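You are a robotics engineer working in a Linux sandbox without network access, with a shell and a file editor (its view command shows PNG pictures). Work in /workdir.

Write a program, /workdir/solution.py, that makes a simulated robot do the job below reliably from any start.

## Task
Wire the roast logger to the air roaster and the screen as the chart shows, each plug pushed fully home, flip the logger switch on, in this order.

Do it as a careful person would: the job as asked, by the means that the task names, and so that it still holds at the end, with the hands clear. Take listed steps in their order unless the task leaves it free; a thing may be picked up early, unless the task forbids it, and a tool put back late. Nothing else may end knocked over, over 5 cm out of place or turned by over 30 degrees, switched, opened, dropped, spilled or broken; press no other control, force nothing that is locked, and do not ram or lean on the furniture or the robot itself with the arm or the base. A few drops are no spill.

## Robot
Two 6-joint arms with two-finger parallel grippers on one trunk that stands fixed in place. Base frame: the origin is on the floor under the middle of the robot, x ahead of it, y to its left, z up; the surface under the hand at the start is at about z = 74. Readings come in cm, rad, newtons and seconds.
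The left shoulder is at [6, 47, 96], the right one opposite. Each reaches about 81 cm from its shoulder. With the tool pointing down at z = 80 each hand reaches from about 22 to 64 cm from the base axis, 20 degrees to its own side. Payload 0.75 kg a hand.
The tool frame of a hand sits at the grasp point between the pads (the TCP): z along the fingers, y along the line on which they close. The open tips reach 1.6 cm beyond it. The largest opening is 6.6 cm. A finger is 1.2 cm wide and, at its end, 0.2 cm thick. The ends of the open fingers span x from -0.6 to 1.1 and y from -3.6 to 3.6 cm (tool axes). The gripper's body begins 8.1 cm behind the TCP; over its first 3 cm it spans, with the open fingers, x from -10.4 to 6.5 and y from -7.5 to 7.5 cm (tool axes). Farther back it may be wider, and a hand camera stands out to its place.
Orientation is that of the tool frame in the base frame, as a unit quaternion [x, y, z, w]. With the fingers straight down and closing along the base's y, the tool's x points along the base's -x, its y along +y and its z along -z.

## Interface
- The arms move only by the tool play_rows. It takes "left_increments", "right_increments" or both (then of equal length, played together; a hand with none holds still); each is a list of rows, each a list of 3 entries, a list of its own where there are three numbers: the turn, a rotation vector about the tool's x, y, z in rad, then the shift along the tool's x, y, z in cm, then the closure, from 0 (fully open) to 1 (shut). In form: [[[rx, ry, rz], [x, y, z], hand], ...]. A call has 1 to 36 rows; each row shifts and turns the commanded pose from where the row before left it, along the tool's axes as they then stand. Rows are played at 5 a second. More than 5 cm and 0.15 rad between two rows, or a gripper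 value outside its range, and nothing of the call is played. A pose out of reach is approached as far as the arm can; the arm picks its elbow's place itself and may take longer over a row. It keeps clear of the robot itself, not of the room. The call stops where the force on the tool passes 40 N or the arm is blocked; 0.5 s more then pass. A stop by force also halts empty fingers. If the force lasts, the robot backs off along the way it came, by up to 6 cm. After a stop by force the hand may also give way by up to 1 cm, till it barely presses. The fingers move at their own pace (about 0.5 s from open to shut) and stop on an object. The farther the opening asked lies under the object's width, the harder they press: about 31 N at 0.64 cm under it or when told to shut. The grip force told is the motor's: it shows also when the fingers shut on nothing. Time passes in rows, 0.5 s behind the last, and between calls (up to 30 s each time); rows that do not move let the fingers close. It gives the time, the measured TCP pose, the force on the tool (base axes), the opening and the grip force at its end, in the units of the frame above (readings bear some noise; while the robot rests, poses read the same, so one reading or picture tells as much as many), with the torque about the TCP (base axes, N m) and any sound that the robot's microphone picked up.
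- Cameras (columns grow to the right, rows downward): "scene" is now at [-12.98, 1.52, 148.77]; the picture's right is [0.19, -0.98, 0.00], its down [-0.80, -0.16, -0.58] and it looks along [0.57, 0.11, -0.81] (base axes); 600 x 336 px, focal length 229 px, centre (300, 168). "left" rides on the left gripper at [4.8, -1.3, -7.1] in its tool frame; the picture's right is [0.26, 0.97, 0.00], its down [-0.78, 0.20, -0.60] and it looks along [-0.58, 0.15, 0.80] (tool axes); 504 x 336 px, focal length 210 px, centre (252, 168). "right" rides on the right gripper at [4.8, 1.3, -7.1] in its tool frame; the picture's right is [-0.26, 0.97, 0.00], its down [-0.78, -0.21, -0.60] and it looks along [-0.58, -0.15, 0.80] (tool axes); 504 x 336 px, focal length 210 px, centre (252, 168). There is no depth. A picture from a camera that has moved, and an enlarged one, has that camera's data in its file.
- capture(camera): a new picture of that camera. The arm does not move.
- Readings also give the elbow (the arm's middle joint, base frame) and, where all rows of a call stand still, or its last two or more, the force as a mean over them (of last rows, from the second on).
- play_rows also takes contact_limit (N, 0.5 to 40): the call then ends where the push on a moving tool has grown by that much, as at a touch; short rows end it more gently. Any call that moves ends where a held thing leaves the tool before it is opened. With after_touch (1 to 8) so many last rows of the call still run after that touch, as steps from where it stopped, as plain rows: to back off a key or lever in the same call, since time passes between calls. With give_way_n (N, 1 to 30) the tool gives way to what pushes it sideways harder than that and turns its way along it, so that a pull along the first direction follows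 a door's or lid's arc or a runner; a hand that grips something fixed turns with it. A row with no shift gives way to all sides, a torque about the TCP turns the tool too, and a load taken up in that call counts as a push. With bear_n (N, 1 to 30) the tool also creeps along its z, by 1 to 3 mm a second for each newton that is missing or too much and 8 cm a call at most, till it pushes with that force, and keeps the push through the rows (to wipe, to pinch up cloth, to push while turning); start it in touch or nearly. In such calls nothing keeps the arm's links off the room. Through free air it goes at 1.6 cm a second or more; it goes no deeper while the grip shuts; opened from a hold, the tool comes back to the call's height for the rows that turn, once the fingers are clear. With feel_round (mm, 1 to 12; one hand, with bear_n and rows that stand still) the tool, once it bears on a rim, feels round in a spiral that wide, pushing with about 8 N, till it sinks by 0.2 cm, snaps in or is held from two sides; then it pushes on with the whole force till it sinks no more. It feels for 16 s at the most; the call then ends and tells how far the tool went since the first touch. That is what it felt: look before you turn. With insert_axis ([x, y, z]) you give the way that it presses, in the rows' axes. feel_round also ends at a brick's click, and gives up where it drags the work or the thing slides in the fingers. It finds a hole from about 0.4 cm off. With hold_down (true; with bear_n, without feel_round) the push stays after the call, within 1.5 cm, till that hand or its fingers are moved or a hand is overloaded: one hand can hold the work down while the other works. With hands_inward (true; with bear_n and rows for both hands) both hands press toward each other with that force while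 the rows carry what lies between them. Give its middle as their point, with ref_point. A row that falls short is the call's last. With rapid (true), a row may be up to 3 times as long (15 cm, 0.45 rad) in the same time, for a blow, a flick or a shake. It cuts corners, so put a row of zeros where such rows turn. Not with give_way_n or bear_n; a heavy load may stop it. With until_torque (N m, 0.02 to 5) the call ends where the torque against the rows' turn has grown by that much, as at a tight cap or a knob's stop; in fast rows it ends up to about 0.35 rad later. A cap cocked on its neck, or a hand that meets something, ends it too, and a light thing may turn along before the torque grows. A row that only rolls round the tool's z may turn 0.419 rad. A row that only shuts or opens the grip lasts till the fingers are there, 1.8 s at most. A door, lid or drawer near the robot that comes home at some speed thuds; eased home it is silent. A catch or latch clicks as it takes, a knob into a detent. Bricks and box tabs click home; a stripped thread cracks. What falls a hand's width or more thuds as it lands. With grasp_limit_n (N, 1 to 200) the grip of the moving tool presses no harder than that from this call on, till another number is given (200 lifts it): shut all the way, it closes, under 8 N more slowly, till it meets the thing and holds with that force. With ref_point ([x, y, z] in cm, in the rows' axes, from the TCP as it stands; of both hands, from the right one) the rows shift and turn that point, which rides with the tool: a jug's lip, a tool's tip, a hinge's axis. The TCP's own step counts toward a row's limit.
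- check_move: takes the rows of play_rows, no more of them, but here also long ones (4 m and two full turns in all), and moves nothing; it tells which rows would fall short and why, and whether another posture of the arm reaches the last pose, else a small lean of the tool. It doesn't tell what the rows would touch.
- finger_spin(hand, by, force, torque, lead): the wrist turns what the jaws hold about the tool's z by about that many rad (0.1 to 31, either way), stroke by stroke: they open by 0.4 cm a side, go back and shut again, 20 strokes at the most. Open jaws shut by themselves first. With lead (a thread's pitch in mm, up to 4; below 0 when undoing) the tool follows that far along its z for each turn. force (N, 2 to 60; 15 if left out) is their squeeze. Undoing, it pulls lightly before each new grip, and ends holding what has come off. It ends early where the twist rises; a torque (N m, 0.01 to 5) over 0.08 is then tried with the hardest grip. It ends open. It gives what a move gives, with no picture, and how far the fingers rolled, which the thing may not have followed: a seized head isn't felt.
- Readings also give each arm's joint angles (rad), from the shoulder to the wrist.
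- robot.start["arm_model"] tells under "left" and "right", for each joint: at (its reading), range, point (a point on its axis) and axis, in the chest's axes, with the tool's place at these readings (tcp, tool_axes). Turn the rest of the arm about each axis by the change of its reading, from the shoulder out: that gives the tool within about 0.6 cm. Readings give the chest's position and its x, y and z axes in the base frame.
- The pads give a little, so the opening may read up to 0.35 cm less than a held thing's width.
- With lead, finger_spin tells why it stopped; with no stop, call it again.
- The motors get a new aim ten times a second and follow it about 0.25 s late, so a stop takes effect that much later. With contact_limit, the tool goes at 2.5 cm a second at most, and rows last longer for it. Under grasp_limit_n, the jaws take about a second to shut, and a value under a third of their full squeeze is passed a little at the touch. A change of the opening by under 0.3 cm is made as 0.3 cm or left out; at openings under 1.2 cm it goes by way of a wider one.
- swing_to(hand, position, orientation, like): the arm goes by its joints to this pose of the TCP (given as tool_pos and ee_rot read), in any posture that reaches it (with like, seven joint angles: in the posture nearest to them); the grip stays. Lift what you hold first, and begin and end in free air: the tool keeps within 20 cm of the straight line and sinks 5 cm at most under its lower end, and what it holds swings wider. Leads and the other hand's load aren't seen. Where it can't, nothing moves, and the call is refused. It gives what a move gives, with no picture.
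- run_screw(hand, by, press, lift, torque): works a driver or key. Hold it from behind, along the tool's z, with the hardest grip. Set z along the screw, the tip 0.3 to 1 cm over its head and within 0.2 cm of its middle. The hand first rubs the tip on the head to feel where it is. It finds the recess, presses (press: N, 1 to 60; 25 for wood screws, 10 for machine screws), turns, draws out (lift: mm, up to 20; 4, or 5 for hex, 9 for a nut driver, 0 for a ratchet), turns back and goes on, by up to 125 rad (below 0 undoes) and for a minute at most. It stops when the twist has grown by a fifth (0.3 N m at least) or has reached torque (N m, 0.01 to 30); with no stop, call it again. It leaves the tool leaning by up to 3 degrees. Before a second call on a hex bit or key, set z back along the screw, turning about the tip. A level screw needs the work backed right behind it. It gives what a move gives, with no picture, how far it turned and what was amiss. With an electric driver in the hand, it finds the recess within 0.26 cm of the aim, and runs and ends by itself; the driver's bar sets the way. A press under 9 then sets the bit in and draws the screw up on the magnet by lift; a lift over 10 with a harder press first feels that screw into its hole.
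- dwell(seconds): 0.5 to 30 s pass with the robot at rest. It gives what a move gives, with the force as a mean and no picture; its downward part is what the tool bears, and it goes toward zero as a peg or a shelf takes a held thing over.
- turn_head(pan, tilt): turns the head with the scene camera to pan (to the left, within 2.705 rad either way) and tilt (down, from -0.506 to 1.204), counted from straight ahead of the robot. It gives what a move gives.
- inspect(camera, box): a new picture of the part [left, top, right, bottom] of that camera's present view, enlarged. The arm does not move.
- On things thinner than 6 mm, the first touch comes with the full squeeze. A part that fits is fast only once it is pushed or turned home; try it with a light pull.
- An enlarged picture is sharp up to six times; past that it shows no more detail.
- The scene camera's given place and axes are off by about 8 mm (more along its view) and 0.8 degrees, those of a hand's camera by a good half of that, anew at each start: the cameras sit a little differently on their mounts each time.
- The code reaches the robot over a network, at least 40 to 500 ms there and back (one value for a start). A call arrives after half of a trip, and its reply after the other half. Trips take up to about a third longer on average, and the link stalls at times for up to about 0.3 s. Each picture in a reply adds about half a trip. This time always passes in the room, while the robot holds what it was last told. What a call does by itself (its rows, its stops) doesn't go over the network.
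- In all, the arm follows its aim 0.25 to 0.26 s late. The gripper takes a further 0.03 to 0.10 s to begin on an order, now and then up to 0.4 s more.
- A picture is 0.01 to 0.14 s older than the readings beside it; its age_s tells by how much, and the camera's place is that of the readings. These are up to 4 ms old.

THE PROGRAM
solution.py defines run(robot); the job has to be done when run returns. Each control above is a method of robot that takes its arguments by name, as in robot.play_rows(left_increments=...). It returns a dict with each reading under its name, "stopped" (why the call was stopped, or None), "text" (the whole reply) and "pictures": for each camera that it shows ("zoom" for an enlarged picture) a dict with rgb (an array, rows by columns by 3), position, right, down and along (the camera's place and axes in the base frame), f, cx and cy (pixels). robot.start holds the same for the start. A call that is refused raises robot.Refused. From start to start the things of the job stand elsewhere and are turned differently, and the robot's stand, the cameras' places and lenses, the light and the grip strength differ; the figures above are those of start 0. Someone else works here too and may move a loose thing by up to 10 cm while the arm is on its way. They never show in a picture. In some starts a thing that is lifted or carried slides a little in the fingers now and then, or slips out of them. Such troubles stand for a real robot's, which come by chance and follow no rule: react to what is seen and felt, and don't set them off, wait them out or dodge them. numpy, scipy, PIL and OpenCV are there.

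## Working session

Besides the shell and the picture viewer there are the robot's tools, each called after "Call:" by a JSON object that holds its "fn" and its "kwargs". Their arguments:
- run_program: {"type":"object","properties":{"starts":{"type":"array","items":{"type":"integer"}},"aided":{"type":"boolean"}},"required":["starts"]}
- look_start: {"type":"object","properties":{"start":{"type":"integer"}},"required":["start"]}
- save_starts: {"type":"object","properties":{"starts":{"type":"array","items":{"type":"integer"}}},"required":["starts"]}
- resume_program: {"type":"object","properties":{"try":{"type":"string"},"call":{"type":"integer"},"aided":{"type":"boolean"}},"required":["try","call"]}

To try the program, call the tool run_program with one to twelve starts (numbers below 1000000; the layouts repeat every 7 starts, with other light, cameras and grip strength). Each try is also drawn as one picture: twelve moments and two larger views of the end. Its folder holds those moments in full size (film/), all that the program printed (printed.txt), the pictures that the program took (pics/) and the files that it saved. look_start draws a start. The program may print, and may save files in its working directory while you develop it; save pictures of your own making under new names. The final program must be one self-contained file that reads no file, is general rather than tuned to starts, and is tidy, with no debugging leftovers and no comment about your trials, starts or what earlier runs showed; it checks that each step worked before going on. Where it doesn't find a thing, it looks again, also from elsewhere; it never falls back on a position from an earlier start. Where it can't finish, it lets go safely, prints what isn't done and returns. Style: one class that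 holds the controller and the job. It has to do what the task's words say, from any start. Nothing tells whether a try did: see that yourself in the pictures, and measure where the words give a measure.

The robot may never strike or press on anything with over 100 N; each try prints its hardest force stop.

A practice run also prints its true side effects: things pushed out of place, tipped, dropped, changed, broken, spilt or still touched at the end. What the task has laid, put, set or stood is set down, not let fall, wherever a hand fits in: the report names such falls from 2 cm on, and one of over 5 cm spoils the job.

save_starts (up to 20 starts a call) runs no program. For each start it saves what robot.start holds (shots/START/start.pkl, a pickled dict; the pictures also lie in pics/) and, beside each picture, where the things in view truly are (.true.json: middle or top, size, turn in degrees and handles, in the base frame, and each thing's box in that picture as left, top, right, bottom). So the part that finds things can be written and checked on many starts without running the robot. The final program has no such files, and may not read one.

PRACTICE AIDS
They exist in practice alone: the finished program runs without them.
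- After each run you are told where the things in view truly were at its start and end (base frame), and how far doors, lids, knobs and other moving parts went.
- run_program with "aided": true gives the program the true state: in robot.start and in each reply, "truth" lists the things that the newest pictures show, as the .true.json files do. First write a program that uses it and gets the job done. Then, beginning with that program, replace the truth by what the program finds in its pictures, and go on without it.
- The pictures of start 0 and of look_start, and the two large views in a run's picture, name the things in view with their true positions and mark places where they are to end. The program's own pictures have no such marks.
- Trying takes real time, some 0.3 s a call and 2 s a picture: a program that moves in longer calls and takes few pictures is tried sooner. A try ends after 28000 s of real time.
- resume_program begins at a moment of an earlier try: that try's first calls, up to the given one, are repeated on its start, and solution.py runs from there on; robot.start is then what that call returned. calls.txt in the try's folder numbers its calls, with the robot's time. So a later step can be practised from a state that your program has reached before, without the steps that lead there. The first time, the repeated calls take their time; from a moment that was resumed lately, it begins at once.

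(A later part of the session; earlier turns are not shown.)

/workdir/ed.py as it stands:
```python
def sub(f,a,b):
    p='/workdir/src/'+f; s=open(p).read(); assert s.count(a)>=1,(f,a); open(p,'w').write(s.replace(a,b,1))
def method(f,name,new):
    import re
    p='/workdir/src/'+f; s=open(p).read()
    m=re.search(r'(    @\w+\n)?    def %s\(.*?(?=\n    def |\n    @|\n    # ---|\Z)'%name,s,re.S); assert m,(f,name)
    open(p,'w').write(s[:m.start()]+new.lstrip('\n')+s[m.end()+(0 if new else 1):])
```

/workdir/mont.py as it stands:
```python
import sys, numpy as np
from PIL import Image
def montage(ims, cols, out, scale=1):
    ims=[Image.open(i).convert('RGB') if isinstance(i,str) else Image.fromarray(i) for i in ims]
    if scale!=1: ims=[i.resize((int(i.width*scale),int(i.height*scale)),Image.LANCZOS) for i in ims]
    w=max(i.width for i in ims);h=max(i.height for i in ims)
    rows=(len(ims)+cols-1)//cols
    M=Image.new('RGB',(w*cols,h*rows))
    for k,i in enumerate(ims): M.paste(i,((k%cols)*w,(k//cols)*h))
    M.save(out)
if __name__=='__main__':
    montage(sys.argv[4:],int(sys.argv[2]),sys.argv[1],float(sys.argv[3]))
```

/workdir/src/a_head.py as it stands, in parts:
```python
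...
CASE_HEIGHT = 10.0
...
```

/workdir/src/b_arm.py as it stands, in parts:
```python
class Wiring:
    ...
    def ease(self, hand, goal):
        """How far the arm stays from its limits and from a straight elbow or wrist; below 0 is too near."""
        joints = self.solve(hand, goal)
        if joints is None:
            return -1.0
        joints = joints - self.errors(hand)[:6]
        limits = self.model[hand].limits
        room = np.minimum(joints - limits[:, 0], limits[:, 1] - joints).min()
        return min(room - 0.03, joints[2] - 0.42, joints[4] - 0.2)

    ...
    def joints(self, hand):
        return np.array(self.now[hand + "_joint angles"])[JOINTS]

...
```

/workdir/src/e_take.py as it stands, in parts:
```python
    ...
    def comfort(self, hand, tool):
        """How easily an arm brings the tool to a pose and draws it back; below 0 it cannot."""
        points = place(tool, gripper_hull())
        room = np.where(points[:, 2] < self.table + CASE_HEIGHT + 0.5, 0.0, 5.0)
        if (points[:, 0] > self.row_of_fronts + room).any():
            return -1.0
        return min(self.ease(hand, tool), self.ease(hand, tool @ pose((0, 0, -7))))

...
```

```bash
cd /workdir && cat src/f_insert.py src/g_switch.py src/h_job.py src/y_note.py; cat x_cls.py x_job.py build.sh t8.py
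```

```text
    # ------------------------------------------------------------------------------ plugging in

    def sight(self, socket):
        """What takes the tool's pose as reckoned to its pose as the camera shows it against the socket."""
        view = self.measure_hold()
        shape, plug = shape_of(self.held), self.tool(self.held.hand) @ self.held.seat
        for part in plug_parts(shape) + (box_corners(0, shape.nose),):
            paint_hull(view.hidden, project(view, place(plug, part)))
        reckoned = view.camera
        self.register(view, socket.front, learn=False, least=1)
        return view.camera @ inverse(reckoned)

    def held_pose(self, correction=np.eye(4)):
        return correction @ self.tool(self.held.hand) @ self.held.seat

    def home_of(self, socket):
        """The pose of the plug that goes into a socket, once it is home."""
        return self.socket_pose(socket) @ socket.way.roll

    def line_up(self, socket):
        """Carry the held plug to its socket, and by sight bring its tip just before the mouth."""
        hand, home = self.held.hand, self.home_of(socket)

        def before(gap, up=0.0):
            return shifted(home @ pose((-shape_of(socket).nose[0] - gap, 0, 0)), (0, 0, up))

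        self.measure_hold()
        self.travel(hand, *(before(*stop) @ inverse(self.held.seat) for stop in ((7, 3.5), (6, 0.5), (3.5, 0))))
        for gap in (2.2, 1.2, 0.5):
            plug = self.held_pose(self.sight(socket))
            self.note("line", tip=(inverse(before(0)) @ plug)[:3, 3], r=turn_of(inverse(home) @ plug))
            moved = self.nudge(hand, before(gap) @ inverse(plug), 0.5)
            self.check_hold()
            if not moved:
                raise Trouble(f"the {hand} hand was stopped in front of the socket")

    def grip_in_socket(self, socket, gap, backs):
        """Grip a plug that sits in its socket, a little deeper than the table allows."""
        hand, plug = socket.way.hand, Record(colour=socket.colour, pose=self.home_of(socket) @ pose((-gap, 0, 0)))
        self.held = None
        self.set_opening(hand, shape_of(plug).body[1] + 0.9)
        self.descend(hand, plug.pose @ pose((-0.1, 0, -0.25)) @ socket.way.grip, *backs)
        self.shut_on(hand, plug)
        self.held.seen = True

    def push_home(self, socket):
        """Feel the held plug into its socket and push till it snaps home, then let go; tell if it entered.

        Light pushes rock the plug, lest it jam; firm ones are short and straight."""
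        hand, home, nose = self.held.hand, self.home_of(socket), shape_of(socket).nose[0]
        lag = self.solve(hand, self.aim[hand]) - self.solve(hand, self.read_pose(hand))
        rocking = 3 * np.array([(0, 0), (0, 1), (0, -1), (1, -1), (1, 1), (-1, 1), (-1, -1), (0, 0)])

        def gap(correction=np.eye(4)):
            return -(inverse(home) @ self.held_pose(correction))[0, 3]

        def push(force, sideways=((0, 0),), stride=2.0):
            forces = [home[:3, :3] @ (force, *side) for side in sideways]
            self.press(hand, self.held_pose()[:3, 3], forces, lag, stride)
            self.note("pushed", force=force, heard=self.heard, p=(inverse(home) @ self.held_pose())[:3, 3], f=np.array(self.now[hand + "_force"]), why=str(self.now["stopped"])[28:70])
            self.check_hold()

        self.heard = ""
        if gap() > nose - 0.3:
            self.bear(hand, home[:3, 0], 8, feel_round=4)
            self.note("felt", p=(inverse(home) @ self.held_pose())[:3, 3], why=str(self.now["stopped"])[28:70])
        for force in (5, 10):
            if gap() > 0.7:
                push(force, rocking, 0.8)
        if gap() > nose - 0.35:
            push(0)
            return False
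        for force in (26, 30, 34, 34):
            if "snap" not in self.heard:
                push(14, rocking, 0.8)
            push(16 if "snap" in self.heard else force)
            push(0)
            left = gap(self.sight(socket))
            self.note("gap", gap=left)
            socket.done = bool(left < (0.6 if "snap" in self.heard else 0.05))
            if socket.done:
                break
            if place(self.held.seat @ socket.way.grip, FINGERTIP)[0] - FINGERTIP[0] > 0.3:
                self.grip_in_socket(socket, left, (1.5, 0.5, 0))
        self.let_go(hand)
        if not socket.done:
            raise Trouble(f"the {socket.colour} plug does not go home")
        return True

    def plug_in(self, socket):
        for _ in range(3):
            self.line_up(socket)
            if self.push_home(socket):
                return
            self.travel(self.held.hand, shifted(self.tool(self.held.hand), (-4, 0, 1)), stride=1.0)
        raise Trouble(f"the {socket.colour} plug does not enter its socket")

    def push_again(self, socket):
        """Push home a plug that was left part way in."""
        way = socket.way
        self.closure[way.hand] = 1 - (shape_of(socket).body[1] + 0.9) / FULL_OPENING
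        tool = self.home_of(socket) @ pose((-socket.ajar, 0, 0)) @ way.grip
        self.travel(way.hand, *(tool @ pose((0, 0, -back)) for back in (12, 6)))
        self.grip_in_socket(socket, socket.ajar, (3, 1, 0))
        if not self.push_home(socket):
            raise Trouble(f"the {socket.colour} plug came out of its socket")
        socket.ajar = None

    def inspect_sockets(self):
        """See from the head which sockets hold a plug, and whether any has come loose."""
        for hand in HANDS:
            self.park(hand)
        for front in self.fronts:
            view = self.look("scene", place(front.pose, (0, 0, 0)), 6)
            for socket in self.sockets:
                if socket.front is not front or not socket.way:
                    continue
                upright = front.pose @ pose(turn=(0, np.pi / 2, 0))
                home = level(on_plane(front.view, socket.pixel, upright), yaw_of(front.pose))
                bare = front_picture(front.view, whiteness(front.view.rgb), home, 1.1, 0.8, (2.2, 1.6), 20)
                now = front_picture(view, whiteness(view.rgb), home, 1.3, 1.0, (2.6, 2.0), 20)
                plug = max((self.fit_plug(view, socket.colour, home @ pose((-gap, 0, 0)) @ socket.way.roll,
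                                          (0.6, 0.1, 0.02, 0.02, 0.01, 0.05), (0.3, 0.15, 0.1))
                            for gap in (0.1, 0.6, 1.1)), key=lambda plug: plug.share)
                gap = -(inverse(home) @ plug.pose)[0, 3]
                self.note("inspect", view=view, plugs=[plug], colour=socket.colour, like=similarity(now, bare).max(), share=plug.share, gap=gap)
                if similarity(now, bare).max() > 0.7:
                    socket.done, socket.ajar = False, None
                elif not socket.done or (plug.share > 0.6 and gap > 0.45):
                    socket.done, socket.ajar = False, float(np.clip(gap, 0.2, 1.2))

    # ------------------------------------------------------------------------------ the switch

    def find_rocker(self, logger):
        """The middle of the red rocker on the logger, and where its far edge shows, in the logger's frame."""
        front, scale, half = self.front_pose(logger), 20, logger.lefts[0] + 4
        top = front @ pose((0, 0, ROCKER_HEIGHT - SOCKET_HEIGHT))
        for zoom in (6, 4):
            view = self.look("scene", place(top, (4, 0, 0)), zoom)
            red = np.float32(view.masks["red"])
            plan = straighten(view, red, place(top, (0, -half, 0)), top[:3, 0], top[:3, 1], (10, 2 * half), scale)
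            for blob in blobs(opened(plan > 0.5, scale), 4 * scale ** 2):
                far = np.median(blob.mask.shape[1] - blob.mask[blob.mask.any(axis=1), ::-1].argmax(axis=1)) / scale
                self.note("rocker", view=view, centre=blob.centre / scale, box=blob.box / scale, far=far)
                return Record(pose=top @ pose((*(blob.centre / scale - (0, half)), 0)), far=far)
        raise Trouble("the logger's switch was not found")

    def switch_on(self):
        """Press the rocker's raised far end, which is marked ON, and see that it has gone down."""
        for hand in HANDS:
            self.park(hand)
        logger = max(self.fronts, key=lambda front: len(front.kinds))
        rocker = self.find_rocker(logger)
        heel = np.array([0.748, 0, 1.6])
        for ahead in (1.3, 1.6, 1.0):
            tool = rocker.pose @ pointing((ahead, 0, 0.3), 0, LEAN) @ pose(-heel)
            hand = max(HANDS, key=lambda hand: self.ease(hand, tool))
            self.closure[hand] = 1.0
            self.travel(hand, shifted(tool, (-8, 0, 10)), shifted(tool, (0, 0, 4)))
            for up in (2.0, 0.7, 0.0):
                self.nudge(hand, shifted(tool, (0, 0, up)) @ inverse(self.tool(hand)))
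            self.heard = ""
            for force in (6, 14, 28):
                self.bear(hand, np.array([0, 0, -1.0]), force)
                self.note("press", force=force, at=(inverse(rocker.pose) @ self.tool(hand) @ pose(heel))[:3, 3], heard=self.heard)
                if self.heard:
                    break
            self.travel(hand, shifted(self.tool(hand), (0, 0, 6)), stride=1.5)
            self.park(hand)
            if self.find_rocker(logger).far < rocker.far - 0.25:
                self.switched_on = True
                return
        raise Trouble("the switch did not move")

    # ------------------------------------------------------------------------------ the job

    def possible_moves(self, plugs, sockets):
        """Pair the loose plugs with empty sockets, the left one of a lead with its left one."""
        moves = []
        for colour in LEADS:
            empty = [socket for socket in sockets if socket.colour == colour]
            loose = [plug for plug in plugs if plug.colour == colour][:len(empty)]
            costs = [[(plug.pose[1, 3] - self.socket_pose(socket)[1, 3]) ** 2 for socket in empty] for plug in loose]
            pairs = zip(*linear_sum_assignment(np.reshape(costs, (len(loose), len(empty)))))
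            moves += [Record(plug=loose[i], socket=empty[j]) for i, j in pairs]
        return moves

    def best_move(self, moves):
        """The move to begin with, so that over all of them the fewest plugs get under hanging cords,
        are dragged along, or cross the other end of their lead."""
        def ends(colour, made):
            waiting = {id(move.socket): move.plug.pose for k, move in enumerate(moves) if k not in made}
            return [waiting.get(id(socket), self.socket_pose(socket)) for socket in self.sockets if socket.colour == colour]

        @cache
        def cord(colour, made):
            return cord_between(*ends(colour, made))

        def hindrance(k, made):
            plug, total = moves[k].plug, 0.0
            for colour in {move.plug.colour for move in moves}:
                points = cord(colour, frozenset(i for i in made if moves[i].plug.colour == colour))
                if colour == plug.colour:
                    points = max(np.split(points, 2), key=lambda half: np.linalg.norm(half - plug.pose[:2, 3], axis=1).min())
                total += np.exp(-(np.linalg.norm(points - middle_of(plug)[:2], axis=1).min() / 3) ** 2)
            first, second = (end[:2, 3] for end in ends(plug.colour, made | {k}))
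            if any(move.plug.colour == plug.colour and i not in made | {k} for i, move in enumerate(moves)):
                pair = [self.socket_pose(socket)[1, 3] for socket in self.sockets if socket.colour == plug.colour]
                crossed = (first[1] - second[1]) * (pair[0] - pair[1]) < 0
                total += 2 * crossed + 0.3 * (np.linalg.norm(first - second) > 33)
            return total

        @cache
        def rest(made):
            return min((hindrance(k, made) + rest(made | {k}) for k in range(len(moves)) if k not in made), default=0)

        costs = [hindrance(k, frozenset()) + rest(frozenset([k])) + 0.3 * move.socket.tries - 3 * move.socket.passed
                 for k, move in enumerate(moves)]
        return moves[int(np.argmin(costs))]

    def make_move(self, plug, socket):
        way = self.direct_way(plug, socket)
        clearance = (0.5, 0.3, 0.7)[socket.tries % 3]
        self.note("move", colour=plug.colour, p=plug.pose[:3, 3], yaw=yaw_of(plug.pose), to=self.socket_pose(socket)[1, 3], hand=way.hand, ease=way.ease, lean=np.arcsin(way.grip[0, 2]), roll=turn_of(way.roll)[0])
        was_passed, socket.passed = socket.passed, False
        if way.ease > 0:
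            self.take(way.hand, plug, way.grip, clearance)
            socket.way = way
            self.plug_in(socket)
        else:
            self.pass_on(plug, socket, clearance)
            socket.passed = True
            socket.tries += was_passed

    def let_go_safely(self):
        """Put down what is held, and take both hands out of the way."""
        for hand in HANDS:
            try:
                if self.held and self.held.hand == hand:
                    here = self.held_pose()
                    x = min(here[0, 3], self.row_of_fronts - 10)
                    self.lay_down(level((x, here[1, 3], self.table + shape_of(self.held).body[2] / 2), yaw_of(here)))
            except Trouble as trouble:
                print(trouble)
            if hand not in self.parked:
                self.let_go(hand)
                self.park(hand)

    def next_step(self, due):
        """Do one step toward filling these sockets; whatever fails counts as a try of its socket."""
        socket = next((socket for socket in due if socket.ajar), None)
        try:
            if socket:
                return self.push_again(socket)
            colours = {socket.colour for socket in due}
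            plugs = [plug for plug in self.survey_plugs(colours) if not any(alike(plug, other) for other in self.doubted)]
            moves = (self.possible_moves(distinct(plugs + self.seen_close), due)
                     or self.possible_moves(self.search_plugs(colours), due))
            if not moves:
                raise Trouble(f"no loose {' or '.join(colours)} plug was found")
            move = self.best_move(moves)
            socket = move.socket
            self.make_move(move.plug, socket)
        except Trouble as trouble:
            print(trouble)
            self.note("trouble", what=str(trouble))
            for failed in [socket] if socket else due:
                failed.tries += 1 if socket else 3
            self.let_go_safely()
            self.inspect_sockets()

    def wire(self):
        """Plug in the leads to the roaster, then the one to the screen, till all are seen to be in."""
        while True:
            empty = [socket for socket in self.sockets if not socket.done]
            due = [socket for socket in empty if socket.kind != "net"] or empty
            due = [socket for socket in due if socket.tries < 8]
            if not due:
                return
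            self.next_step(due)
            if all(socket.done for socket in self.sockets):
                self.inspect_sockets()
                for socket in self.sockets:
                    socket.tries += not socket.done

    def do_job(self):
        try:
            self.survey()
            self.wire()
            if all(socket.done for socket in self.sockets):
                self.switch_on()
        except (Trouble, self.robot.Refused) as trouble:
            print(trouble)
            self.let_go_safely()
        for colour in LEADS:
            if sum(socket.done for socket in self.sockets if socket.colour == colour) < 2:
                print(f"Not done: the {colour} lead is not plugged in at both ends.")
        print("All leads are in and the logger is on." if self.switched_on else "Not done: the logger is not on.")

    def note(self, *args, **kwargs):
        pass

class Enough(BaseException): pass
class X(Dev):
    troubles = 0; limit = 5
    def hook(s, tag, kw):
        if 'view' in kw and tag != 'register':
            v = kw['view']; d = dict(vars(v), rgb=cv2.imencode('.jpg', v.rgb, [1, 92])[1], hidden=cv2.imencode('.png', v.hidden)[1]); d.pop('masks')
            pickle.dump((tag, s.robot.n, d, [vars(p) for p in kw.get('plugs', [])]), s.vf); s.vf.flush()
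        if tag in ('move', 'pushed', 'trouble') and 'truth' in s.now:
            s.log('  truth', ' | '.join('%s %.1f,%.1f,%.1f y%d t%d' % (t['name'][:3], *t['centre'], (t['yaw'] + 270) % 360 - 180, t['tilt']) for t in s.now['truth'] if 'plug' in t['name']))
        if tag == 'trouble':
            s.troubles += 1
            if s.troubles >= s.limit: raise Enough()
    def ask(s, control, **kw):
        r = Wiring.ask(s, control, **kw)
        if r.get('stopped') and 'bear_n' not in kw: s.log('STOP', r['stopped'])
        if r.get('heard'): s.log('HEARD', r['heard'])
        return r
def run(robot):
    w = X(Recorder(robot)); w.vf = open('views.pkl', 'wb')
    try: w.do_job()
    except Enough: print('enough')
    except Exception: print(traceback.format_exc()[-900:])
#!/bin/bash
# usage: build.sh files...
cd /workdir; cat src/[a-y]_*.py > job.py; cat job.py dev.py "$@" > solution.py; python3 -m py_compile solution.py
# order that the planner picks in each layout (static plugs)
import json,time,mkstate
from job import *
import pickle; w=Wiring.__new__(Wiring); vars(w).update(pickle.load(open("w16.pkl","rb")))
for s in range(7):
    t=json.load(open(f'shots/{s}/pics/000_scene.true.json'))['things']
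    plugs=[Record(colour=x['name'].split()[0],pose=level(x['centre'],np.radians(x['yaw']+90))@pose((1.5,0,0))) for x in t if 'plug' in x['name']]
    for so in w.sockets: so.done=False
    out=[]; t0=time.time()
    while True:
        due=[so for so in w.sockets if not so.done and so.kind!='net']
        if not due: break
        m=w.best_move(w.possible_moves(plugs,due)); m.socket.done=True; plugs=[p for p in plugs if p is not m.plug]
        d=w.direct_way(m.plug,m.socket); out.append('%s%.0f>%.0f%s'%(m.plug.colour[:3],m.plug.pose[1,3],w.socket_pose(m.socket)[1,3],'*' if d.ease<=0 else '(%s%.0f,%.0f,%.2f)'%(d.hand[0],np.degrees(np.arcsin(d.grip[0,2])),np.degrees(turn_of(d.roll)[0]),d.ease)))
    print(s,' '.join(out),'%.1fs'%(time.time()-t0))
```

```bash
cd /workdir && python3 - <<'E'
from ed import *
sub('b_arm.py','return min(room - 0.03, joints[2] - 0.42, joints[4] - 0.2)','return min(room - 0.03, joints[2] - 0.42, joints[4] - 0.2, 1.4 - abs(joints[3]))')
sub('e_take.py','room = np.where(points[:, 2] < self.table + CASE_HEIGHT + 0.5, 0.0, 5.0)','room = np.where(points[:, 2] < self.table + CASE_HEIGHT + 0.5, 0.0, np.where(points[:, 1] > 0, 6.0, 5.0))')
E
./build.sh x_cls.py x_job.py && python3 t8.py; cat dev.py; cat lg.sh
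```

```text
0 yel-2>-9(r24,0,0.17) red18>1(l31,0,0.08) red28>24(l17,0,0.26) gre37>34(l17,0,0.12) yel8>29(l24,0,0.28) bla-4>19* gre29>-4* bla-13>6(r24,40,0.07) 1.4s
1 gre29>34(l17,0,0.22) yel-1>-9(r24,0,0.21) red24>24(l24,0,0.23) gre19>-4* red14>1(l38,0,0.15) yel9>29(l24,0,0.28) bla-7>19* bla-17>6(r24,40,0.07) 1.3s
2 yel-1>-9(r24,0,0.16) red16>1(l38,0,0.15) red26>24(l24,0,0.23) bla-5>19* yel9>29(l24,0,0.28) bla-15>6(r24,40,0.07) gre35>-4* gre44>34(l17,0,0.11) 1.3s
3 gre39>34(l17,0,0.10) red23>24(l24,0,0.28) bla-9>19(l38,0,0.02) yel-3>-9(r24,0,0.20) gre29>-4* yel7>29(l24,0,0.28) bla-18>6(r24,40,0.07) red13>1(l38,0,0.15) 1.3s
4 red26>24(l24,0,0.15) yel8>29(l24,0,0.28) red16>1(l31,0,0.11) bla-7>19* yel-1>-9(r24,0,0.25) bla-17>6(r24,40,0.07) gre33>-4* gre43>34(l17,0,0.16) 1.3s
5 yel-2>-9(r24,0,0.17) red14>1(l38,0,0.15) red25>24(l24,0,0.30) yel7>29(l24,0,0.28) bla-11>19* bla-19>6(r24,40,0.03) gre35>-4* gre45>34(l17,0,0.14) 1.4s
6 red22>24(l17,0,0.28) yel7>29(l24,0,0.28) red13>1(l31,0,0.07) bla-8>19* bla-18>6(r24,40,0.07) yel-3>-9(r24,0,0.29) gre31>-4* gre40>34(l17,0,0.10) 1.4s

# ---- development harness
import pickle, time, traceback
class Recorder:
    def __init__(s, robot):
        s._r = robot; s.start = robot.start; s.Refused = robot.Refused
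        s.f = open('rec.pkl', 'wb'); pickle.dump(robot.start, s.f); s.n = 0
    def __getattr__(s, name):
        def call(**kw):
            try: r = getattr(s._r, name)(**kw)
            except s._r.Refused as e:
                pickle.dump((name, kw, str(e)), s.f); s.f.flush(); raise
            s.n += 1
            q = dict(r)
            if q.get('pictures'):
                q['pictures'] = {k: dict(p, rgb=cv2.imencode('.png', np.ascontiguousarray(p['rgb']))[1]) for k, p in q['pictures'].items()}
            pickle.dump((name, kw, q), s.f); s.f.flush()
            return r
        return call
class Dev(Wiring):
    logf = None; quiet = False
    def log(s, *a):
        if s.logf is None: s.logf = open('log.txt', 'w')
        print('[%d %.0fs]' % (s.robot.n, s.now['time_s']), *a, file=s.logf, flush=True)
    def note(s, tag, **kw):
        with np.printoptions(precision=3, suppress=True, linewidth=250):
            s.log(tag, ' '.join('%s=%s' % (k, round(v, 3) if isinstance(v, float) else v) for k, v in kw.items()
                  if isinstance(v, (int, float, str, np.integer, np.floating, bool, np.bool_)) or (isinstance(v, np.ndarray) and v.ndim == 1)))
        s.hook(tag, kw)
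    def hook(s, tag, kw): pass
def resumed(cls, robot):
    import zlib, base64
    w = cls.__new__(cls); vars(w).update(pickle.loads(zlib.decompress(base64.b64decode(STATE))))
    w.robot = Recorder(robot); w.robot.n = STATE_N; w.now = robot.start; w.vf = open('views.pkl', 'wb'); return w
#!/bin/bash
# usage: lg.sh run pattern
grep -E "$2" /workdir/runs/$1/log.txt | cut -c1-${3:-230}
```

Call:
{"fn": "run_program", "kwargs": {"starts": [16,14], "aided": true}}

```text
start 16: the program ran to its end; ended at 1689 s after 704 calls; force stops 7, the hardest at 40 N; side effects: log black lead b is still touched; log green lead is still touched; log red lead is still touched; picture: runs/020_start16/film.png
truly, at the start (base frame, cm): green lead middle [30.2, 33.6, 74.3]; green plug middle [42.4, 43.5, 74.6], turned -70.0 degrees; green plug middle [45.9, 34.1, 74.6], turned -70.0 degrees; yellow lead middle [33.3, 1.0, 74.3]; yellow plug middle [46.9, 8.9, 74.6], turned -78.0 degrees; yellow plug middle [48.9, -0.9, 74.6], turned -78.0 degrees; red lead middle [33.7, 19.4, 74.3]; red plug middle [48.1, 25.5, 74.6], turned -86.0 degrees; red plug middle [48.9, 15.6, 74.6], turned -86.0 degrees; black lead middle [35.2, -10.2, 74.3]; black plug middle [46.4, -5.4, 74.7], turned -91.0 degrees; black plug middle [46.2, -15.4, 74.7], turned -91.0 degrees; blue lead middle [33.3, -26.5, 74.3]; blue plug middle [45.7, -22.7, 74.7], turned -95.0 degrees; blue plug middle [44.8, -32.6, 74.7], turned -95.0 degrees; logger switch middle [58.0, -12.3, 82.6], turned to 8.0 degrees (shut 8.0, open -8.0)
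truly, at the end (base frame, cm): green lead middle [41.6, 15.0, 75.9]; green plug middle [52.4, 33.9, 78.2], turned -89.0 degrees; green plug middle [52.5, -3.5, 78.2], turned -90.0 degrees; yellow lead middle [41.5, 10.1, 76.0]; yellow plug middle [52.5, 29.0, 78.2], turned -90.0 degrees; yellow plug middle [52.5, -8.5, 78.2], turned -90.0 degrees; red lead middle [38.7, 12.5, 75.4]; red plug middle [52.5, 24.0, 78.2], turned -90.0 degrees; red plug middle [52.5, 1.5, 78.2], turned -89.0 degrees; black lead middle [41.0, 13.3, 75.7]; black plug middle [52.6, 19.0, 78.2], turned -90.0 degrees; black plug middle [49.2, 5.6, 80.1], turned -95.0 degrees; blue lead middle [41.2, -21.9, 76.2]; blue plug middle [52.6, -13.5, 78.2], turned -89.0 degrees; blue plug middle [52.6, -30.6, 78.2], turned -89.0 degrees; logger switch middle [58.0, -12.3, 82.6], turned to 8.0 degrees (shut 8.0, open -8.0)
truly, parts that move: logger switch turns from 8 (shut) to -8 (open) degrees: 8 at the start, 8 to 8 on the way, 8 at the end
the fingers did not close on the blue plug alone
the fingers did not close on the black plug alone
the fingers did not close on the black plug alone
the fingers did not close on the black plug alone
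the left hand was stopped in front of the socket
enough

start 14: the program ran to its end; ended at 1466 s after 626 calls; force stops 2, the hardest at 40 N; side effects: none; picture: runs/020_start14/film.png
truly, at the start (base frame, cm): green lead middle [28.8, 42.0, 74.3]; green plug middle [43.9, 37.7, 74.6], turned -124.0 degrees; green plug middle [38.3, 29.5, 74.6], turned -124.0 degrees; yellow lead middle [33.4, 1.8, 74.3]; yellow plug middle [47.8, 8.1, 74.6], turned -85.0 degrees; yellow plug middle [48.7, -1.9, 74.6], turned -85.0 degrees; red lead middle [33.2, 22.8, 74.3]; red plug middle [49.0, 28.0, 74.6], turned -105.0 degrees; red plug middle [46.4, 18.3, 74.6], turned -105.0 degrees; black lead middle [30.0, -14.2, 74.3]; black plug middle [37.9, -4.8, 74.7], turned -64.0 degrees; black plug middle [42.2, -13.8, 74.7], turned -64.0 degrees; blue lead middle [34.3, -31.0, 74.3]; blue plug middle [47.2, -30.0, 74.7], turned -108.0 degrees; blue plug middle [44.1, -39.5, 74.7], turned -108.0 degrees; logger switch middle [58.0, -12.3, 82.6], turned to 8.0 degrees (shut 8.0, open -8.0)
truly, at the end (base frame, cm): green lead middle [41.5, 15.4, 76.1]; green plug middle [52.5, 34.0, 78.2], turned -89.0 degrees; green plug middle [52.4, -3.6, 78.2], turned -89.0 degrees; yellow lead middle [41.5, 10.2, 75.8]; yellow plug middle [52.5, 29.0, 78.2], turned -90.0 degrees; yellow plug middle [52.5, -8.5, 78.2], turned -90.0 degrees; red lead middle [39.0, 11.0, 75.5]; red plug middle [52.5, 24.0, 78.2], turned -91.0 degrees; red plug middle [52.5, 1.5, 78.2], turned -92.0 degrees; black lead middle [41.8, 12.8, 76.2]; black plug middle [52.6, 19.0, 78.2], turned -90.0 degrees; black plug middle [52.6, 6.5, 78.2], turned -90.0 degrees; blue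 lead middle [41.2, -22.0, 76.1]; blue plug middle [52.6, -13.5, 78.2], turned -89.0 degrees; blue plug middle [52.6, -30.5, 78.2], turned -90.0 degrees; logger switch middle [58.0, -12.3, 82.6], turned to -8.0 degrees (shut 8.0, open -8.0)
truly, parts that move: logger switch turns from 8 (shut) to -8 (open) degrees: 8 at the start, -8 to 8 on the way, -8 at the end
the fingers did not close on the black plug alone
the black plug is not where it was seen
the black plug does not go home
All leads are in and the logger is on.
```

View /workdir/runs/020_start14/film.png

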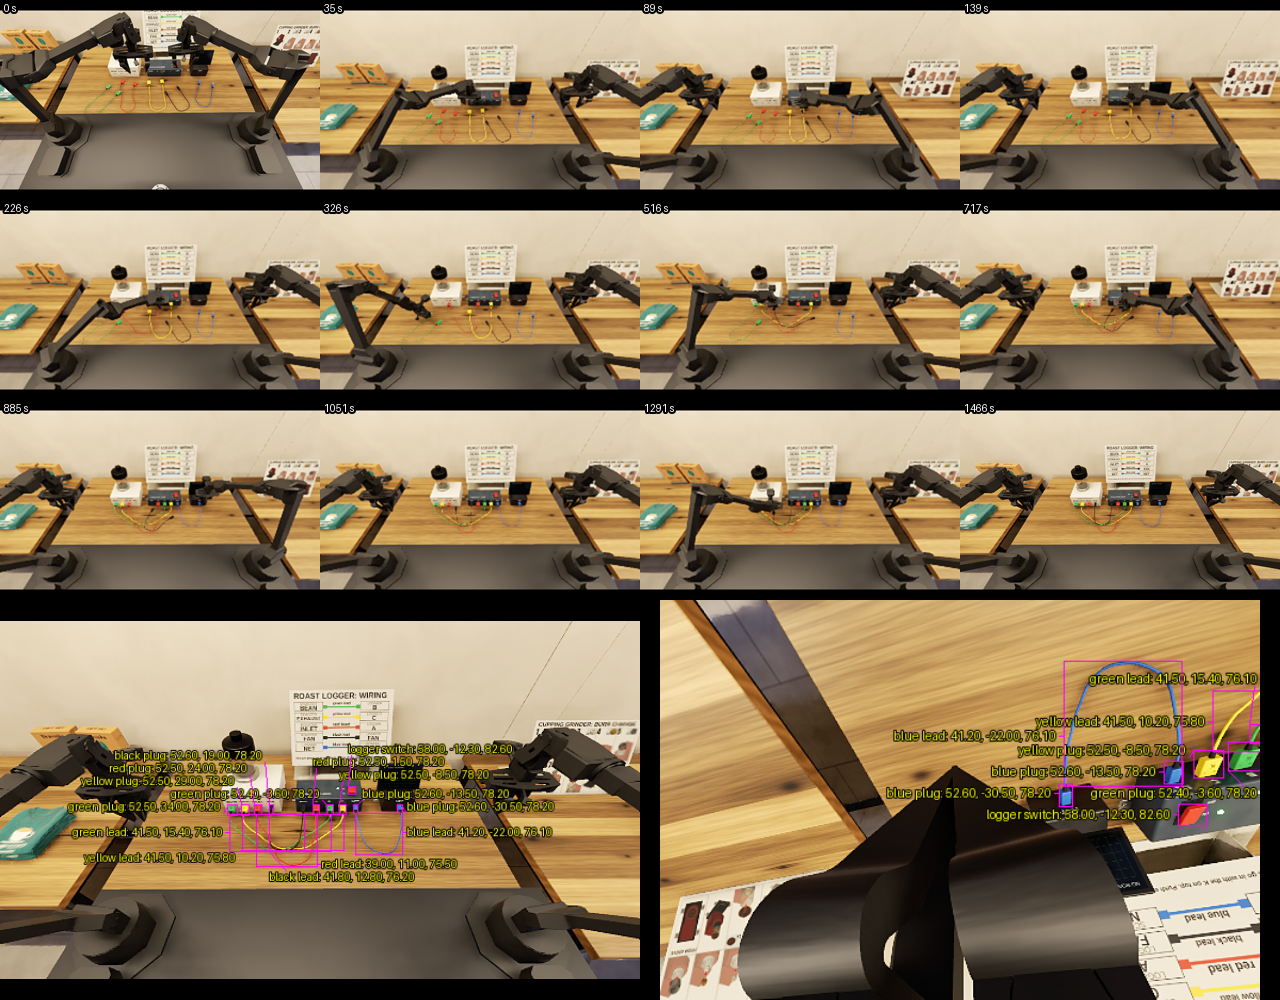

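```bash
cd /workdir; ./lg.sh 020_start14 '\] (move|pass|shut|lifted|felt|gap|trouble|STOP|HEARD|short|rocker|press|inspect)' 190
```

```text
[50 81s] move colour=yellow p=[50.411 -2.425 75.184] yaw=0.083 to=-9.251 hand=right ease=0.195 lean=0.419 roll=0.0
[59 103s] shut width=2.4
[60 106s] lifted f=[ 7.2  9.5 -3.7] width=2.4
[69 129s] felt p=[-0.802  0.035 -0.132] why=d): it sank and bears again, or is held fr
[73 144s] STOP stopped in row 6 (right hand): the arm was blocked; the commanded pose is now the measured one
[73 144s] HEARD snap
[75 148s] gap gap=-0.01
[81 158s] move colour=red p=[48.299 17.239 75.18 ] yaw=-0.27 to=0.749 hand=left ease=0.078 lean=0.549 roll=0.0
[90 179s] shut width=2.4
[91 182s] lifted f=[ 1.9 -3.9 -5.3] width=2.4
[100 202s] felt p=[-0.724 -0.137 -0.016] why=): the force on the tool passed its limit 
[103 215s] STOP stopped in row 5 (left hand): the arm was blocked; the commanded pose is now the measured one
[105 218s] gap gap=0.25
[107 226s] STOP stopped in row 5 (left hand): the arm was blocked; the commanded pose is now the measured one
[107 226s] HEARD snap
[109 230s] gap gap=-0.003
[115 239s] move colour=red p=[51.052 27.158 75.157] yaw=-0.039 to=23.257 hand=left ease=0.2 lean=0.419 roll=0.0
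[124 260s] shut width=2.4
[125 263s] lifted f=[ 4.9 -3.5 -4.8] width=2.4
[134 290s] felt p=[-0.496 -0.107  0.025] why=): it sank and bears again, or is held fro
[136 296s] HEARD snap
[138 300s] gap gap=0.041
[144 309s] move colour=green p=[45.825 36.114 75.115] yaw=-0.609 to=33.257 hand=left ease=0.06 lean=0.419 roll=0.0
[153 329s] shut width=2.4
[154 332s] lifted f=[ 3.6  0.  -3.1] width=2.4
[163 350s] felt p=[-0.554 -0.098 -0.027] why=): it sank and bears again, or is held fro
[165 355s] HEARD snap
[167 359s] gap gap=-0.012
[173 368s] move colour=yellow p=[49.66   7.501 75.166] yaw=0.074 to=28.257 hand=left ease=0.301 lean=0.419 roll=0.0
[182 390s] shut width=2.4
[183 392s] lifted f=[ 6.6 -7.9 -3.9] width=2.4
[192 410s] felt p=[-1.064 -0.134  0.001] why=): it sank and bears again, or is held fro
[196 424s] HEARD snap
[198 428s] gap gap=0.143
[204 437s] move colour=black p=[39.397 -4.791 75.16 ] yaw=0.442 to=18.257 hand=left ease=-0.067 lean=0.549 roll=-0.4
[205 437s] pass hand=right spot=[37.068 -2.    75.115] yaw=0.0
[214 460s] shut width=1.29
[215 463s] lifted f=[ 1.1  2.6 -4. ] width=1.29
[226 480s] move colour=black p=[37.362 -1.637 75.131] yaw=0.238 to=18.257 hand=left ease=0.198 lean=0.419 roll=0.0
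[235 502s] shut width=1.29
[236 505s] lifted f=[ 1.2 -3.9 -4.7] width=1.29
[245 536s] felt p=[-1.482 -0.479 -0.769] why=
[248 546s] STOP stopped in row 7 (left hand): the force on the tool passed its limit at 40 N (the readings are from after the stop); the commanded pose is now the measured one
[251 553s] gap gap=-0.573
[257 563s] move colour=black p=[52.651 18.704 75.137] yaw=0.448 to=5.749 hand=left ease=0.208 lean=0.419 roll=0.0
[266 585s] shut width=1.29
[267 588s] lifted f=[ 7.  -7.2 -3.7] width=1.29
[276 613s] felt p=[-1.034 -0.794  0.738] why=): it sank and bears again, or is held fro
[282 633s] gap gap=-0.585
[288 643s] move colour=green p=[40.311 28.037 75.171] yaw=-0.431 to=-4.251 hand=left ease=-1.0 lean=0.419 roll=0.0
[289 643s] pass hand=left spot=[34.068 -4.    75.075] yaw=0.0
[298 664s] shut width=2.4
[299 667s] lifted f=[-0.3  0.3 -4.5] width=2.4
[310 685s] move colour=green p=[34.538 -5.181 75.135] yaw=-0.843 to=-4.251 hand=right ease=0.164 lean=0.419 roll=0.0
[319 706s] shut width=2.4
[320 709s] lifted f=[ 1.4  0.9 -4.6] width=2.4
[329 727s] felt p=[-0.931 -0.073 -0.072] why=d): it sank and bears again, or is held fr
[333 745s] STOP stopped in row 5 (right hand): the arm was blocked; the commanded pose is now the measured one
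[335 749s] gap gap=0.222
[336 749s] HEARD snap
[339 762s] gap gap=0.213
[345 771s] move colour=blue p=[ 48.607 -31.011  75.079] yaw=-0.331 to=-14.251 hand=right ease=0.249 lean=0.419 roll=0.0
[354 791s] shut width=1.5
[355 794s] lifted f=[ 0.3 -0.7 -5.3] width=1.5
[364 807s] HEARD snap
[364 817s] felt p=[-0.09  -0.058 -0.026] why=d): it sank and bears again, or is held fr
[367 821s] gap gap=0.102
[373 830s] move colour=blue p=[ 45.298 -40.665  75.05 ] yaw=-0.747 to=-31.261 hand=right ease=0.214 lean=0.419 roll=0.0
[382 850s] shut width=1.5
[383 853s] lifted f=[ 0.8 -1.2 -5.3] width=1.5
[392 866s] HEARD snap
[392 876s] felt p=[ 0.081 -0.067 -0.171] why=d): it sank and bears again, or is held fr
[395 880s] gap gap=-0.091
[399 888s] inspect colour=green like=0.052683704 share=0.97 gap=0.016
[399 888s] inspect colour=yellow like=0.15423414 share=0.969 gap=0.073
[399 888s] inspect colour=red like=0.3319874 share=0.969 gap=0.016
[399 888s] inspect colour=black like=0.99512947 share=0.0 gap=0.1
[400 888s] inspect colour=black like=0.9263251 share=0.0 gap=0.1
[400 888s] inspect colour=red like=0.15294348 share=0.848 gap=0.041
[400 888s] inspect colour=green like=0.118534766 share=0.716 gap=0.157
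[400 888s] inspect colour=yellow like=0.10327898 share=0.985 gap=0.0
[400 888s] inspect colour=blue like=0.0639494 share=0.885 gap=0.002
[401 888s] inspect colour=blue like=0.21638875 share=0.923 gap=-0.021
[404 888s] move colour=black p=[51.13   4.457 75.178] yaw=-0.517 to=18.257 hand=left ease=0.299 lean=0.419 roll=0.0
[413 913s] shut width=1.29
[414 916s] lifted f=[ 7.4 -7.  -3.5] width=1.29
[423 946s] felt p=[0.477 0.344 1.313] why=): it sank and bears again, or is held fro
[427 956s] gap gap=0.683
[432 967s] shut width=0.0
[432 967s] trouble what=the fingers did not close on the black plug alone
[436 975s] inspect colour=green like=0.06449574 share=0.97 gap=0.017
[436 975s] inspect colour=yellow like=0.1624901 share=0.969 gap=0.084
[436 975s] inspect colour=red like=0.3305552 share=0.954 gap=0.008
[436 975s] inspect colour=black like=0.9947026 share=0.118 gap=0.376
[437 975s] inspect colour=black like=0.98445064 share=0.0 gap=0.1
[437 975s] inspect colour=red like=0.14649841 share=0.894 gap=0.032
[437 975s] inspect colour=green like=0.11584961 share=0.716 gap=0.152
[437 975s] inspect colour=yellow like=0.10425616 share=0.955 gap=0.003
[437 975s] inspect colour=blue like=0.06945173 share=0.865 gap=0.016
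[438 975s] inspect colour=blue like=0.20302694 share=0.923 gap=-0.021
[441 975s] move colour=black p=[43.195 -9.374 75.179] yaw=-1.268 to=5.749 hand=left ease=0.155 lean=0.549 roll=0.0
[450 1001s] shut width=1.29
[451 1003s] lifted f=[ 4.7 -5.8 -3.9] width=1.29
[460 1019s] HEARD snap
[460 1036s] felt p=[-0.313 -0.106  0.277] why=): it sank and bears again, or is held fro
[463 1041s] gap gap=0.178
[469 1051s] move colour=black p=[49.889 17.843 75.763] yaw=-2.992 to=18.257 hand=left ease=-0.067 lean=0.549 roll=-0.4
[471 1051s] pass hand=left spot=[41.068 10.    75.115] yaw=-1.571
[473 1066s] trouble what=the black plug is not where it was seen
[477 1075s] inspect colour=green like=0.09528216 share=0.955 gap=0.01
[477 1075s] inspect colour=yellow like=0.15137132 share=0.954 gap=0.085
[477 1075s] inspect colour=red like=0.3298651 share=0.954 gap=0.011
[477 1075s] inspect colour=black like=0.99425405 share=0.1 gap=0.334
[478 1075s] inspect colour=black like=0.12929513 share=0.255 gap=0.131
[478 1075s] inspect colour=red like=0.16435929 share=0.848 gap=0.04
[478 1075s] inspect colour=green like=0.11230486 share=0.612 gap=0.161
[478 1075s] inspect colour=yellow like=0.11711107 share=0.91 gap=0.007
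[478 1075s] inspect colour=blue like=0.061541427 share=0.865 gap=0.025
[479 1075s] inspect colour=blue like=0.2134143 share=0.942 gap=-0.028
[482 1075s] move colour=black p=[53.21  18.311 75.25 ] yaw=0.133 to=18.257 hand=left ease=0.433 lean=0.419 roll=0.0
[491 1100s] shut width=1.29
[492 1103s] lifted f=[ 6.6 -5.6 -4.2] width=1.29
[501 1132s] felt p=[-0.987 -0.022  0.183] why=): it sank and bears again, or is held fro
[507 1151s] gap gap=-0.526
[511 1161s] inspect colour=green like=0.094457224 share=0.97 gap=0.016
[511 1161s] inspect colour=yellow like=0.16837466 share=0.954 gap=0.081
[511 1161s] inspect colour=red like=0.32686764 share=0.954 gap=0.008
[511 1161s] inspect colour=black like=0.9925021 share=0.059 gap=0.335
[512 1161s] inspect colour=black like=0.12780204 share=0.333 gap=0.061
[512 1161s] inspect colour=red like=0.16299298 share=0.864 gap=0.04
[512 1161s] inspect colour=green like=0.11171653 share=0.642 gap=0.157
[512 1161s] inspect colour=yellow like=0.121492304 share=0.925 gap=0.006
[512 1161s] inspect colour=blue like=0.059899148 share=0.865 gap=0.016
[513 1161s] inspect colour=blue like=0.20736088 share=0.923 gap=-0.022
[516 1161s] move colour=black p=[53.452 18.333 75.095] yaw=-0.323 to=18.257 hand=left ease=0.282 lean=0.419 roll=0.0
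[525 1187s] shut width=1.29
[526 1190s] lifted f=[ 5.9 -3.9 -3.7] width=1.29
[535 1222s] felt p=[-1.267 -0.615 -0.373] why=
[539 1236s] short miss=[-2.378  2.31   1.284] r=[-0.04  -0.041 -0.061]
[549 1272s] felt p=[-0.427 -0.386  0.709] why=
[550 1272s] STOP stopped in row 13 (left hand): the arm was blocked; the commanded pose is now the measured one
[553 1280s] gap gap=0.415
[557 1291s] gap gap=0.748
[561 1303s] gap gap=1.208
[565 1315s] gap gap=1.074
[567 1320s] trouble what=the black plug does not go home
[571 1328s] inspect colour=green like=0.10116159 share=0.924 gap=0.007
[571 1328s] inspect colour=yellow like=0.15877214 share=0.969 gap=0.082
[571 1328s] inspect colour=red like=0.3230859 share=0.954 gap=0.01
[571 1328s] inspect colour=black like=0.9940253 share=0.0 gap=0.1
[572 1328s] inspect colour=black like=0.13341263 share=0.314 gap=0.085
[572 1328s] inspect colour=red like=0.1530313 share=0.939 gap=0.036
[572 1328s] inspect colour=green like=0.117442146 share=0.746 gap=0.147
[572 1328s] inspect colour=yellow like=0.11933721 share=0.97 gap=0.008
[572 1328s] inspect colour=blue like=0.06980238 share=0.865 gap=0.013
[573 1328s] inspect colour=blue like=0.21299517 share=0.923 gap=-0.021
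[576 1328s] move colour=black p=[53.728 17.497 75.048] yaw=-0.412 to=18.257 hand=left ease=0.07 lean=0.549 roll=0.0
[585 1354s] shut width=1.29
[586 1357s] lifted f=[ 5. -4. -4.] width=1.29
[595 1390s] felt p=[-0.868 -0.071 -0.237] why=): it sank and bears again, or is held fro
[601 1409s] gap gap=0.657
[606 1420s] shut width=1.29
[608 1425s] HEARD snap
[610 1430s] gap gap=-0.012
[614 1439s] inspect colour=green like=0.09832393 share=0.985 gap=0.016
[614 1439s] inspect colour=yellow like=0.14652808 share=0.954 gap=0.08
[614 1439s] inspect colour=red like=0.3302411 share=0.954 gap=0.013
[614 1439s] inspect colour=black like=0.23244502 share=0.941 gap=-0.042
[615 1439s] inspect colour=black like=0.14664862 share=0.314 gap=0.063
[615 1439s] inspect colour=red like=0.15508352 share=0.925 gap=0.037
[615 1439s] inspect colour=green like=0.11474149 share=0.731 gap=0.146
[615 1439s] inspect colour=yellow like=0.11844925 share=0.955 gap=0.008
[615 1439s] inspect colour=blue like=0.06678525 share=0.885 gap=0.006
[616 1439s] inspect colour=blue like=0.20785332 share=0.923 gap=-0.022
[617 1439s] rocker centre=[3.859 5.23 ] box=[1.65 3.95 4.5  2.6 ] far=6.15
[622 1453s] HEARD click
[622 1456s] press force=6 at=[ 1.524 -0.026 -0.291] heard=click
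[623 1459s] short miss=[ 1.518 -0.669  2.7  ] r=[0.031 0.037 0.008]
[626 1465s] rocker centre=[3.948 5.241] box=[2.3  3.95 3.45 2.6 ] far=5.675
```

```bash
cd /workdir && awk '{n=substr($1,2)+0} n>=226 && n<=283' runs/020_start14/log.txt | grep -v 'register' | cut -c1-260 | sed -E 's/truth .*(bla [^|]*\| bla [^|]*).*/truth \1/'; cat vw.py
```

```text
[226 480s] survey 
[226 480s] move colour=black p=[37.362 -1.637 75.131] yaw=0.238 to=18.257 hand=left ease=0.198 lean=0.419 roll=0.0
[226 480s]   truth bla 35.6,-1.4,74.7 y15 t90 | bla 42.2,-13.6,74.7 y11 t90 
[228 488s] hover 
[232 496s] near share=1.0 p=[37.166 -1.735 75.276] r=[ 0.248 -0.    -0.003]
[234 500s] miss d=[0.053 0.065 0.107]
[235 502s] shut width=1.29
[236 505s] lifted f=[ 1.2 -3.9 -4.7] width=1.29
[237 505s] hold share=0.92 along=0.014 across=0.058 r=[ 0.006 -0.    -0.003] slid=False
[239 509s] hold share=0.963 along=0.104 across=0.003 r=[-0.01  -0.01  -0.001] slid=False
[239 509s] line tip=[-3.733  0.224  0.039] r=[0.002 0.001 0.001]
[241 513s] hold share=0.926 along=0.144 across=0.009 r=[-0.003 -0.013  0.001] slid=False
[241 513s] line tip=[-2.237 -0.154 -0.007] r=[-0.002 -0.001 -0.002]
[243 516s] hold share=0.935 along=0.017 across=0.014 r=[0.002 0.006 0.007] slid=False
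[243 516s] line tip=[-1.175 -0.101  0.036] r=[-0.002 -0.002 -0.002]
[245 536s] felt p=[-1.482 -0.479 -0.769] why=
[246 541s] pushed force=5 heard= p=[-1.39  -0.48  -0.638] f=[-31.    4.3   2.5] why=
[246 541s]   truth bla 51.3,18.8,77.4 y-3 t77 | bla 41.5,-9.2,74.7 y-68 t90 
[247 546s] pushed force=10 heard= p=[0.597 0.316 0.432] f=[-19.3  -1.6   0.8] why=
[247 546s]   truth bla 52.7,19.6,78.7 y-1 t26 | bla 41.8,-8.6,74.7 y-80 t89 
[248 546s] STOP stopped in row 7 (left hand): the force on the tool passed its limit at 40 N (the readings are from after the stop); the commanded pose is now the measured one
[248 548s] pushed force=14 heard= p=[0.565 0.358 0.426] f=[ 0.9 -0.7  0.2] why=: the force on the tool passed its limit a
[248 548s]   truth bla 52.7,19.5,78.7 y-1 t25 | bla 41.8,-8.6,74.7 y-80 t89 
[249 551s] pushed force=26 heard= p=[0.599 0.172 0.342] f=[-31.8   1.9   0.4] why=
[249 551s]   truth bla 52.7,19.5,78.7 y-2 t25 | bla 41.8,-8.6,74.7 y-80 t89 
[250 553s] pushed force=0 heard= p=[0.573 0.263 0.384] f=[-10.3   6.7   2.7] why=
[250 553s]   truth bla 52.7,19.4,78.7 y-2 t25 | bla 41.8,-8.6,74.7 y-81 t89 
[251 553s] hold share=0.36 along=-0.003 across=0.129 r=[-0.03   0.052 -0.023] slid=True
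[251 553s] gap gap=-0.573
[255 563s] survey 
[256 563s] survey 
[257 563s] survey 
[257 563s] move colour=black p=[52.651 18.704 75.137] yaw=0.448 to=5.749 hand=left ease=0.208 lean=0.419 roll=0.0
[257 563s]   truth bla 50.8,18.9,74.7 y27 t90 | bla 41.9,-8.6,74.7 y-63 t90 
[259 571s] hover 
[263 578s] near share=1.0 p=[52.611 18.619 75.215] r=[ 0.467  0.    -0.003]
[265 583s] miss d=[0.076 0.03  0.074]
[266 585s] shut width=1.29
[267 588s] lifted f=[ 7.  -7.2 -3.7] width=1.29
[268 588s] hold share=0.963 along=0.126 across=0.071 r=[ 0.    -0.02  -0.008] slid=False
[270 591s] hold share=0.893 along=0.049 across=0.005 r=[ 0.001 -0.007  0.001] slid=False
[270 591s] line tip=[-3.351  0.195  0.201] r=[-0.    -0.004  0.004]
[272 594s] hold share=0.893 along=0.073 across=0.007 r=[ 0.003 -0.009  0.001] slid=False
[272 594s] line tip=[-2.416 -0.216 -0.019] r=[ 0.001  0.005 -0.   ]
[274 597s] hold share=0.786 along=0.103 across=0.016 r=[ 0.01  -0.014  0.002] slid=False
[274 597s] line tip=[-1.179  0.036 -0.001] r=[ 0.004  0.001 -0.002]
[276 613s] felt p=[-1.034 -0.794  0.738] why=): it sank and bears again, or is held fro
[277 618s] pushed force=5 heard= p=[-1.004 -1.109  0.56 ] f=[-11.8   7.2  -0.3] why=
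[277 618s]   truth bla 51.4,5.7,78.6 y-5 t67 | bla 42.0,-8.5,74.7 y-33 t90 
[278 624s] pushed force=10 heard= p=[-0.951 -1.338  0.527] f=[-7.9 -3.   4.8] why=
[278 624s]   truth bla 51.5,5.5,78.6 y-5 t65 | bla 42.0,-8.5,74.7 y-33 t90 
[279 629s] pushed force=14 heard= p=[-0.664 -1.564  0.691] f=[-22.4   6.7   5.2] why=
[279 629s]   truth bla 51.6,5.4,78.7 y-6 t58 | bla 42.0,-8.5,74.7 y-35 t90 
[280 631s] pushed force=26 heard= p=[ 0.647 -1.309  1.479] f=[-27.9   3.1   3.5] why=
[280 631s]   truth bla 52.7,5.7,79.6 y-7 t26 | bla 42.4,-8.7,74.7 y-63 t90 
[281 633s] pushed force=0 heard= p=[ 0.585 -1.342  1.486] f=[-3.7  1.7  1.8] why=
[281 633s]   truth bla 52.6,5.5,79.6 y-7 t26 | bla 42.4,-8.7,74.7 y-63 t90 
[282 633s] hold share=0.386 along=-1.38 across=0.159 r=[ 0.002 -0.646  0.002] slid=True
[282 633s] gap gap=-0.585
import pickle, numpy as np, cv2, sys
from job import *
from mont import montage
def views(run):
    f=open('/workdir/runs/'+run+'/views.pkl','rb'); out=[]
    while True:
        try: tag,n,v,ps=pickle.load(f)
        except (EOFError,pickle.UnpicklingError): return out
        v=Record(**v); v.tag=tag; v.n=n; v.plugs=[Record(**p) for p in ps]; out.append(v)
def dec(v):
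    if v.rgb.ndim<3: v.rgb=cv2.imdecode(v.rgb,1); v.hidden=cv2.imdecode(v.hidden,0)
    return v
def draw(v,plugs=None):
    dec(v); im=np.clip((v.rgb/255.)**0.75*265,0,255).astype(np.uint8)
    for p in v.plugs if plugs is None else plugs:
        pts=plug_outline(shape_of(p),place(inverse(p.pose),v.camera[:3,3]),0.05)[0]
        for q in project(v,place(p.pose,pts)): cv2.circle(im,tuple(np.round(q).astype(int)),1 if v.name!='scene' else 0,(255,0,255),-1)
    cv2.putText(im,'%s %d'%(v.tag,v.n),(5,25),0,0.7,(0,255,255),2); return im
if __name__=='__main__':
    ims=[]
    for a in sys.argv[3:]:
        run,ns=a.split(':'); vs=views(run)
        for n in ns.split(','): ims.append(draw(min(vs,key=lambda v:abs(v.n-int(n)))))
    montage(ims,int(sys.argv[1]),'/workdir/v/a.png',float(sys.argv[2]))
```

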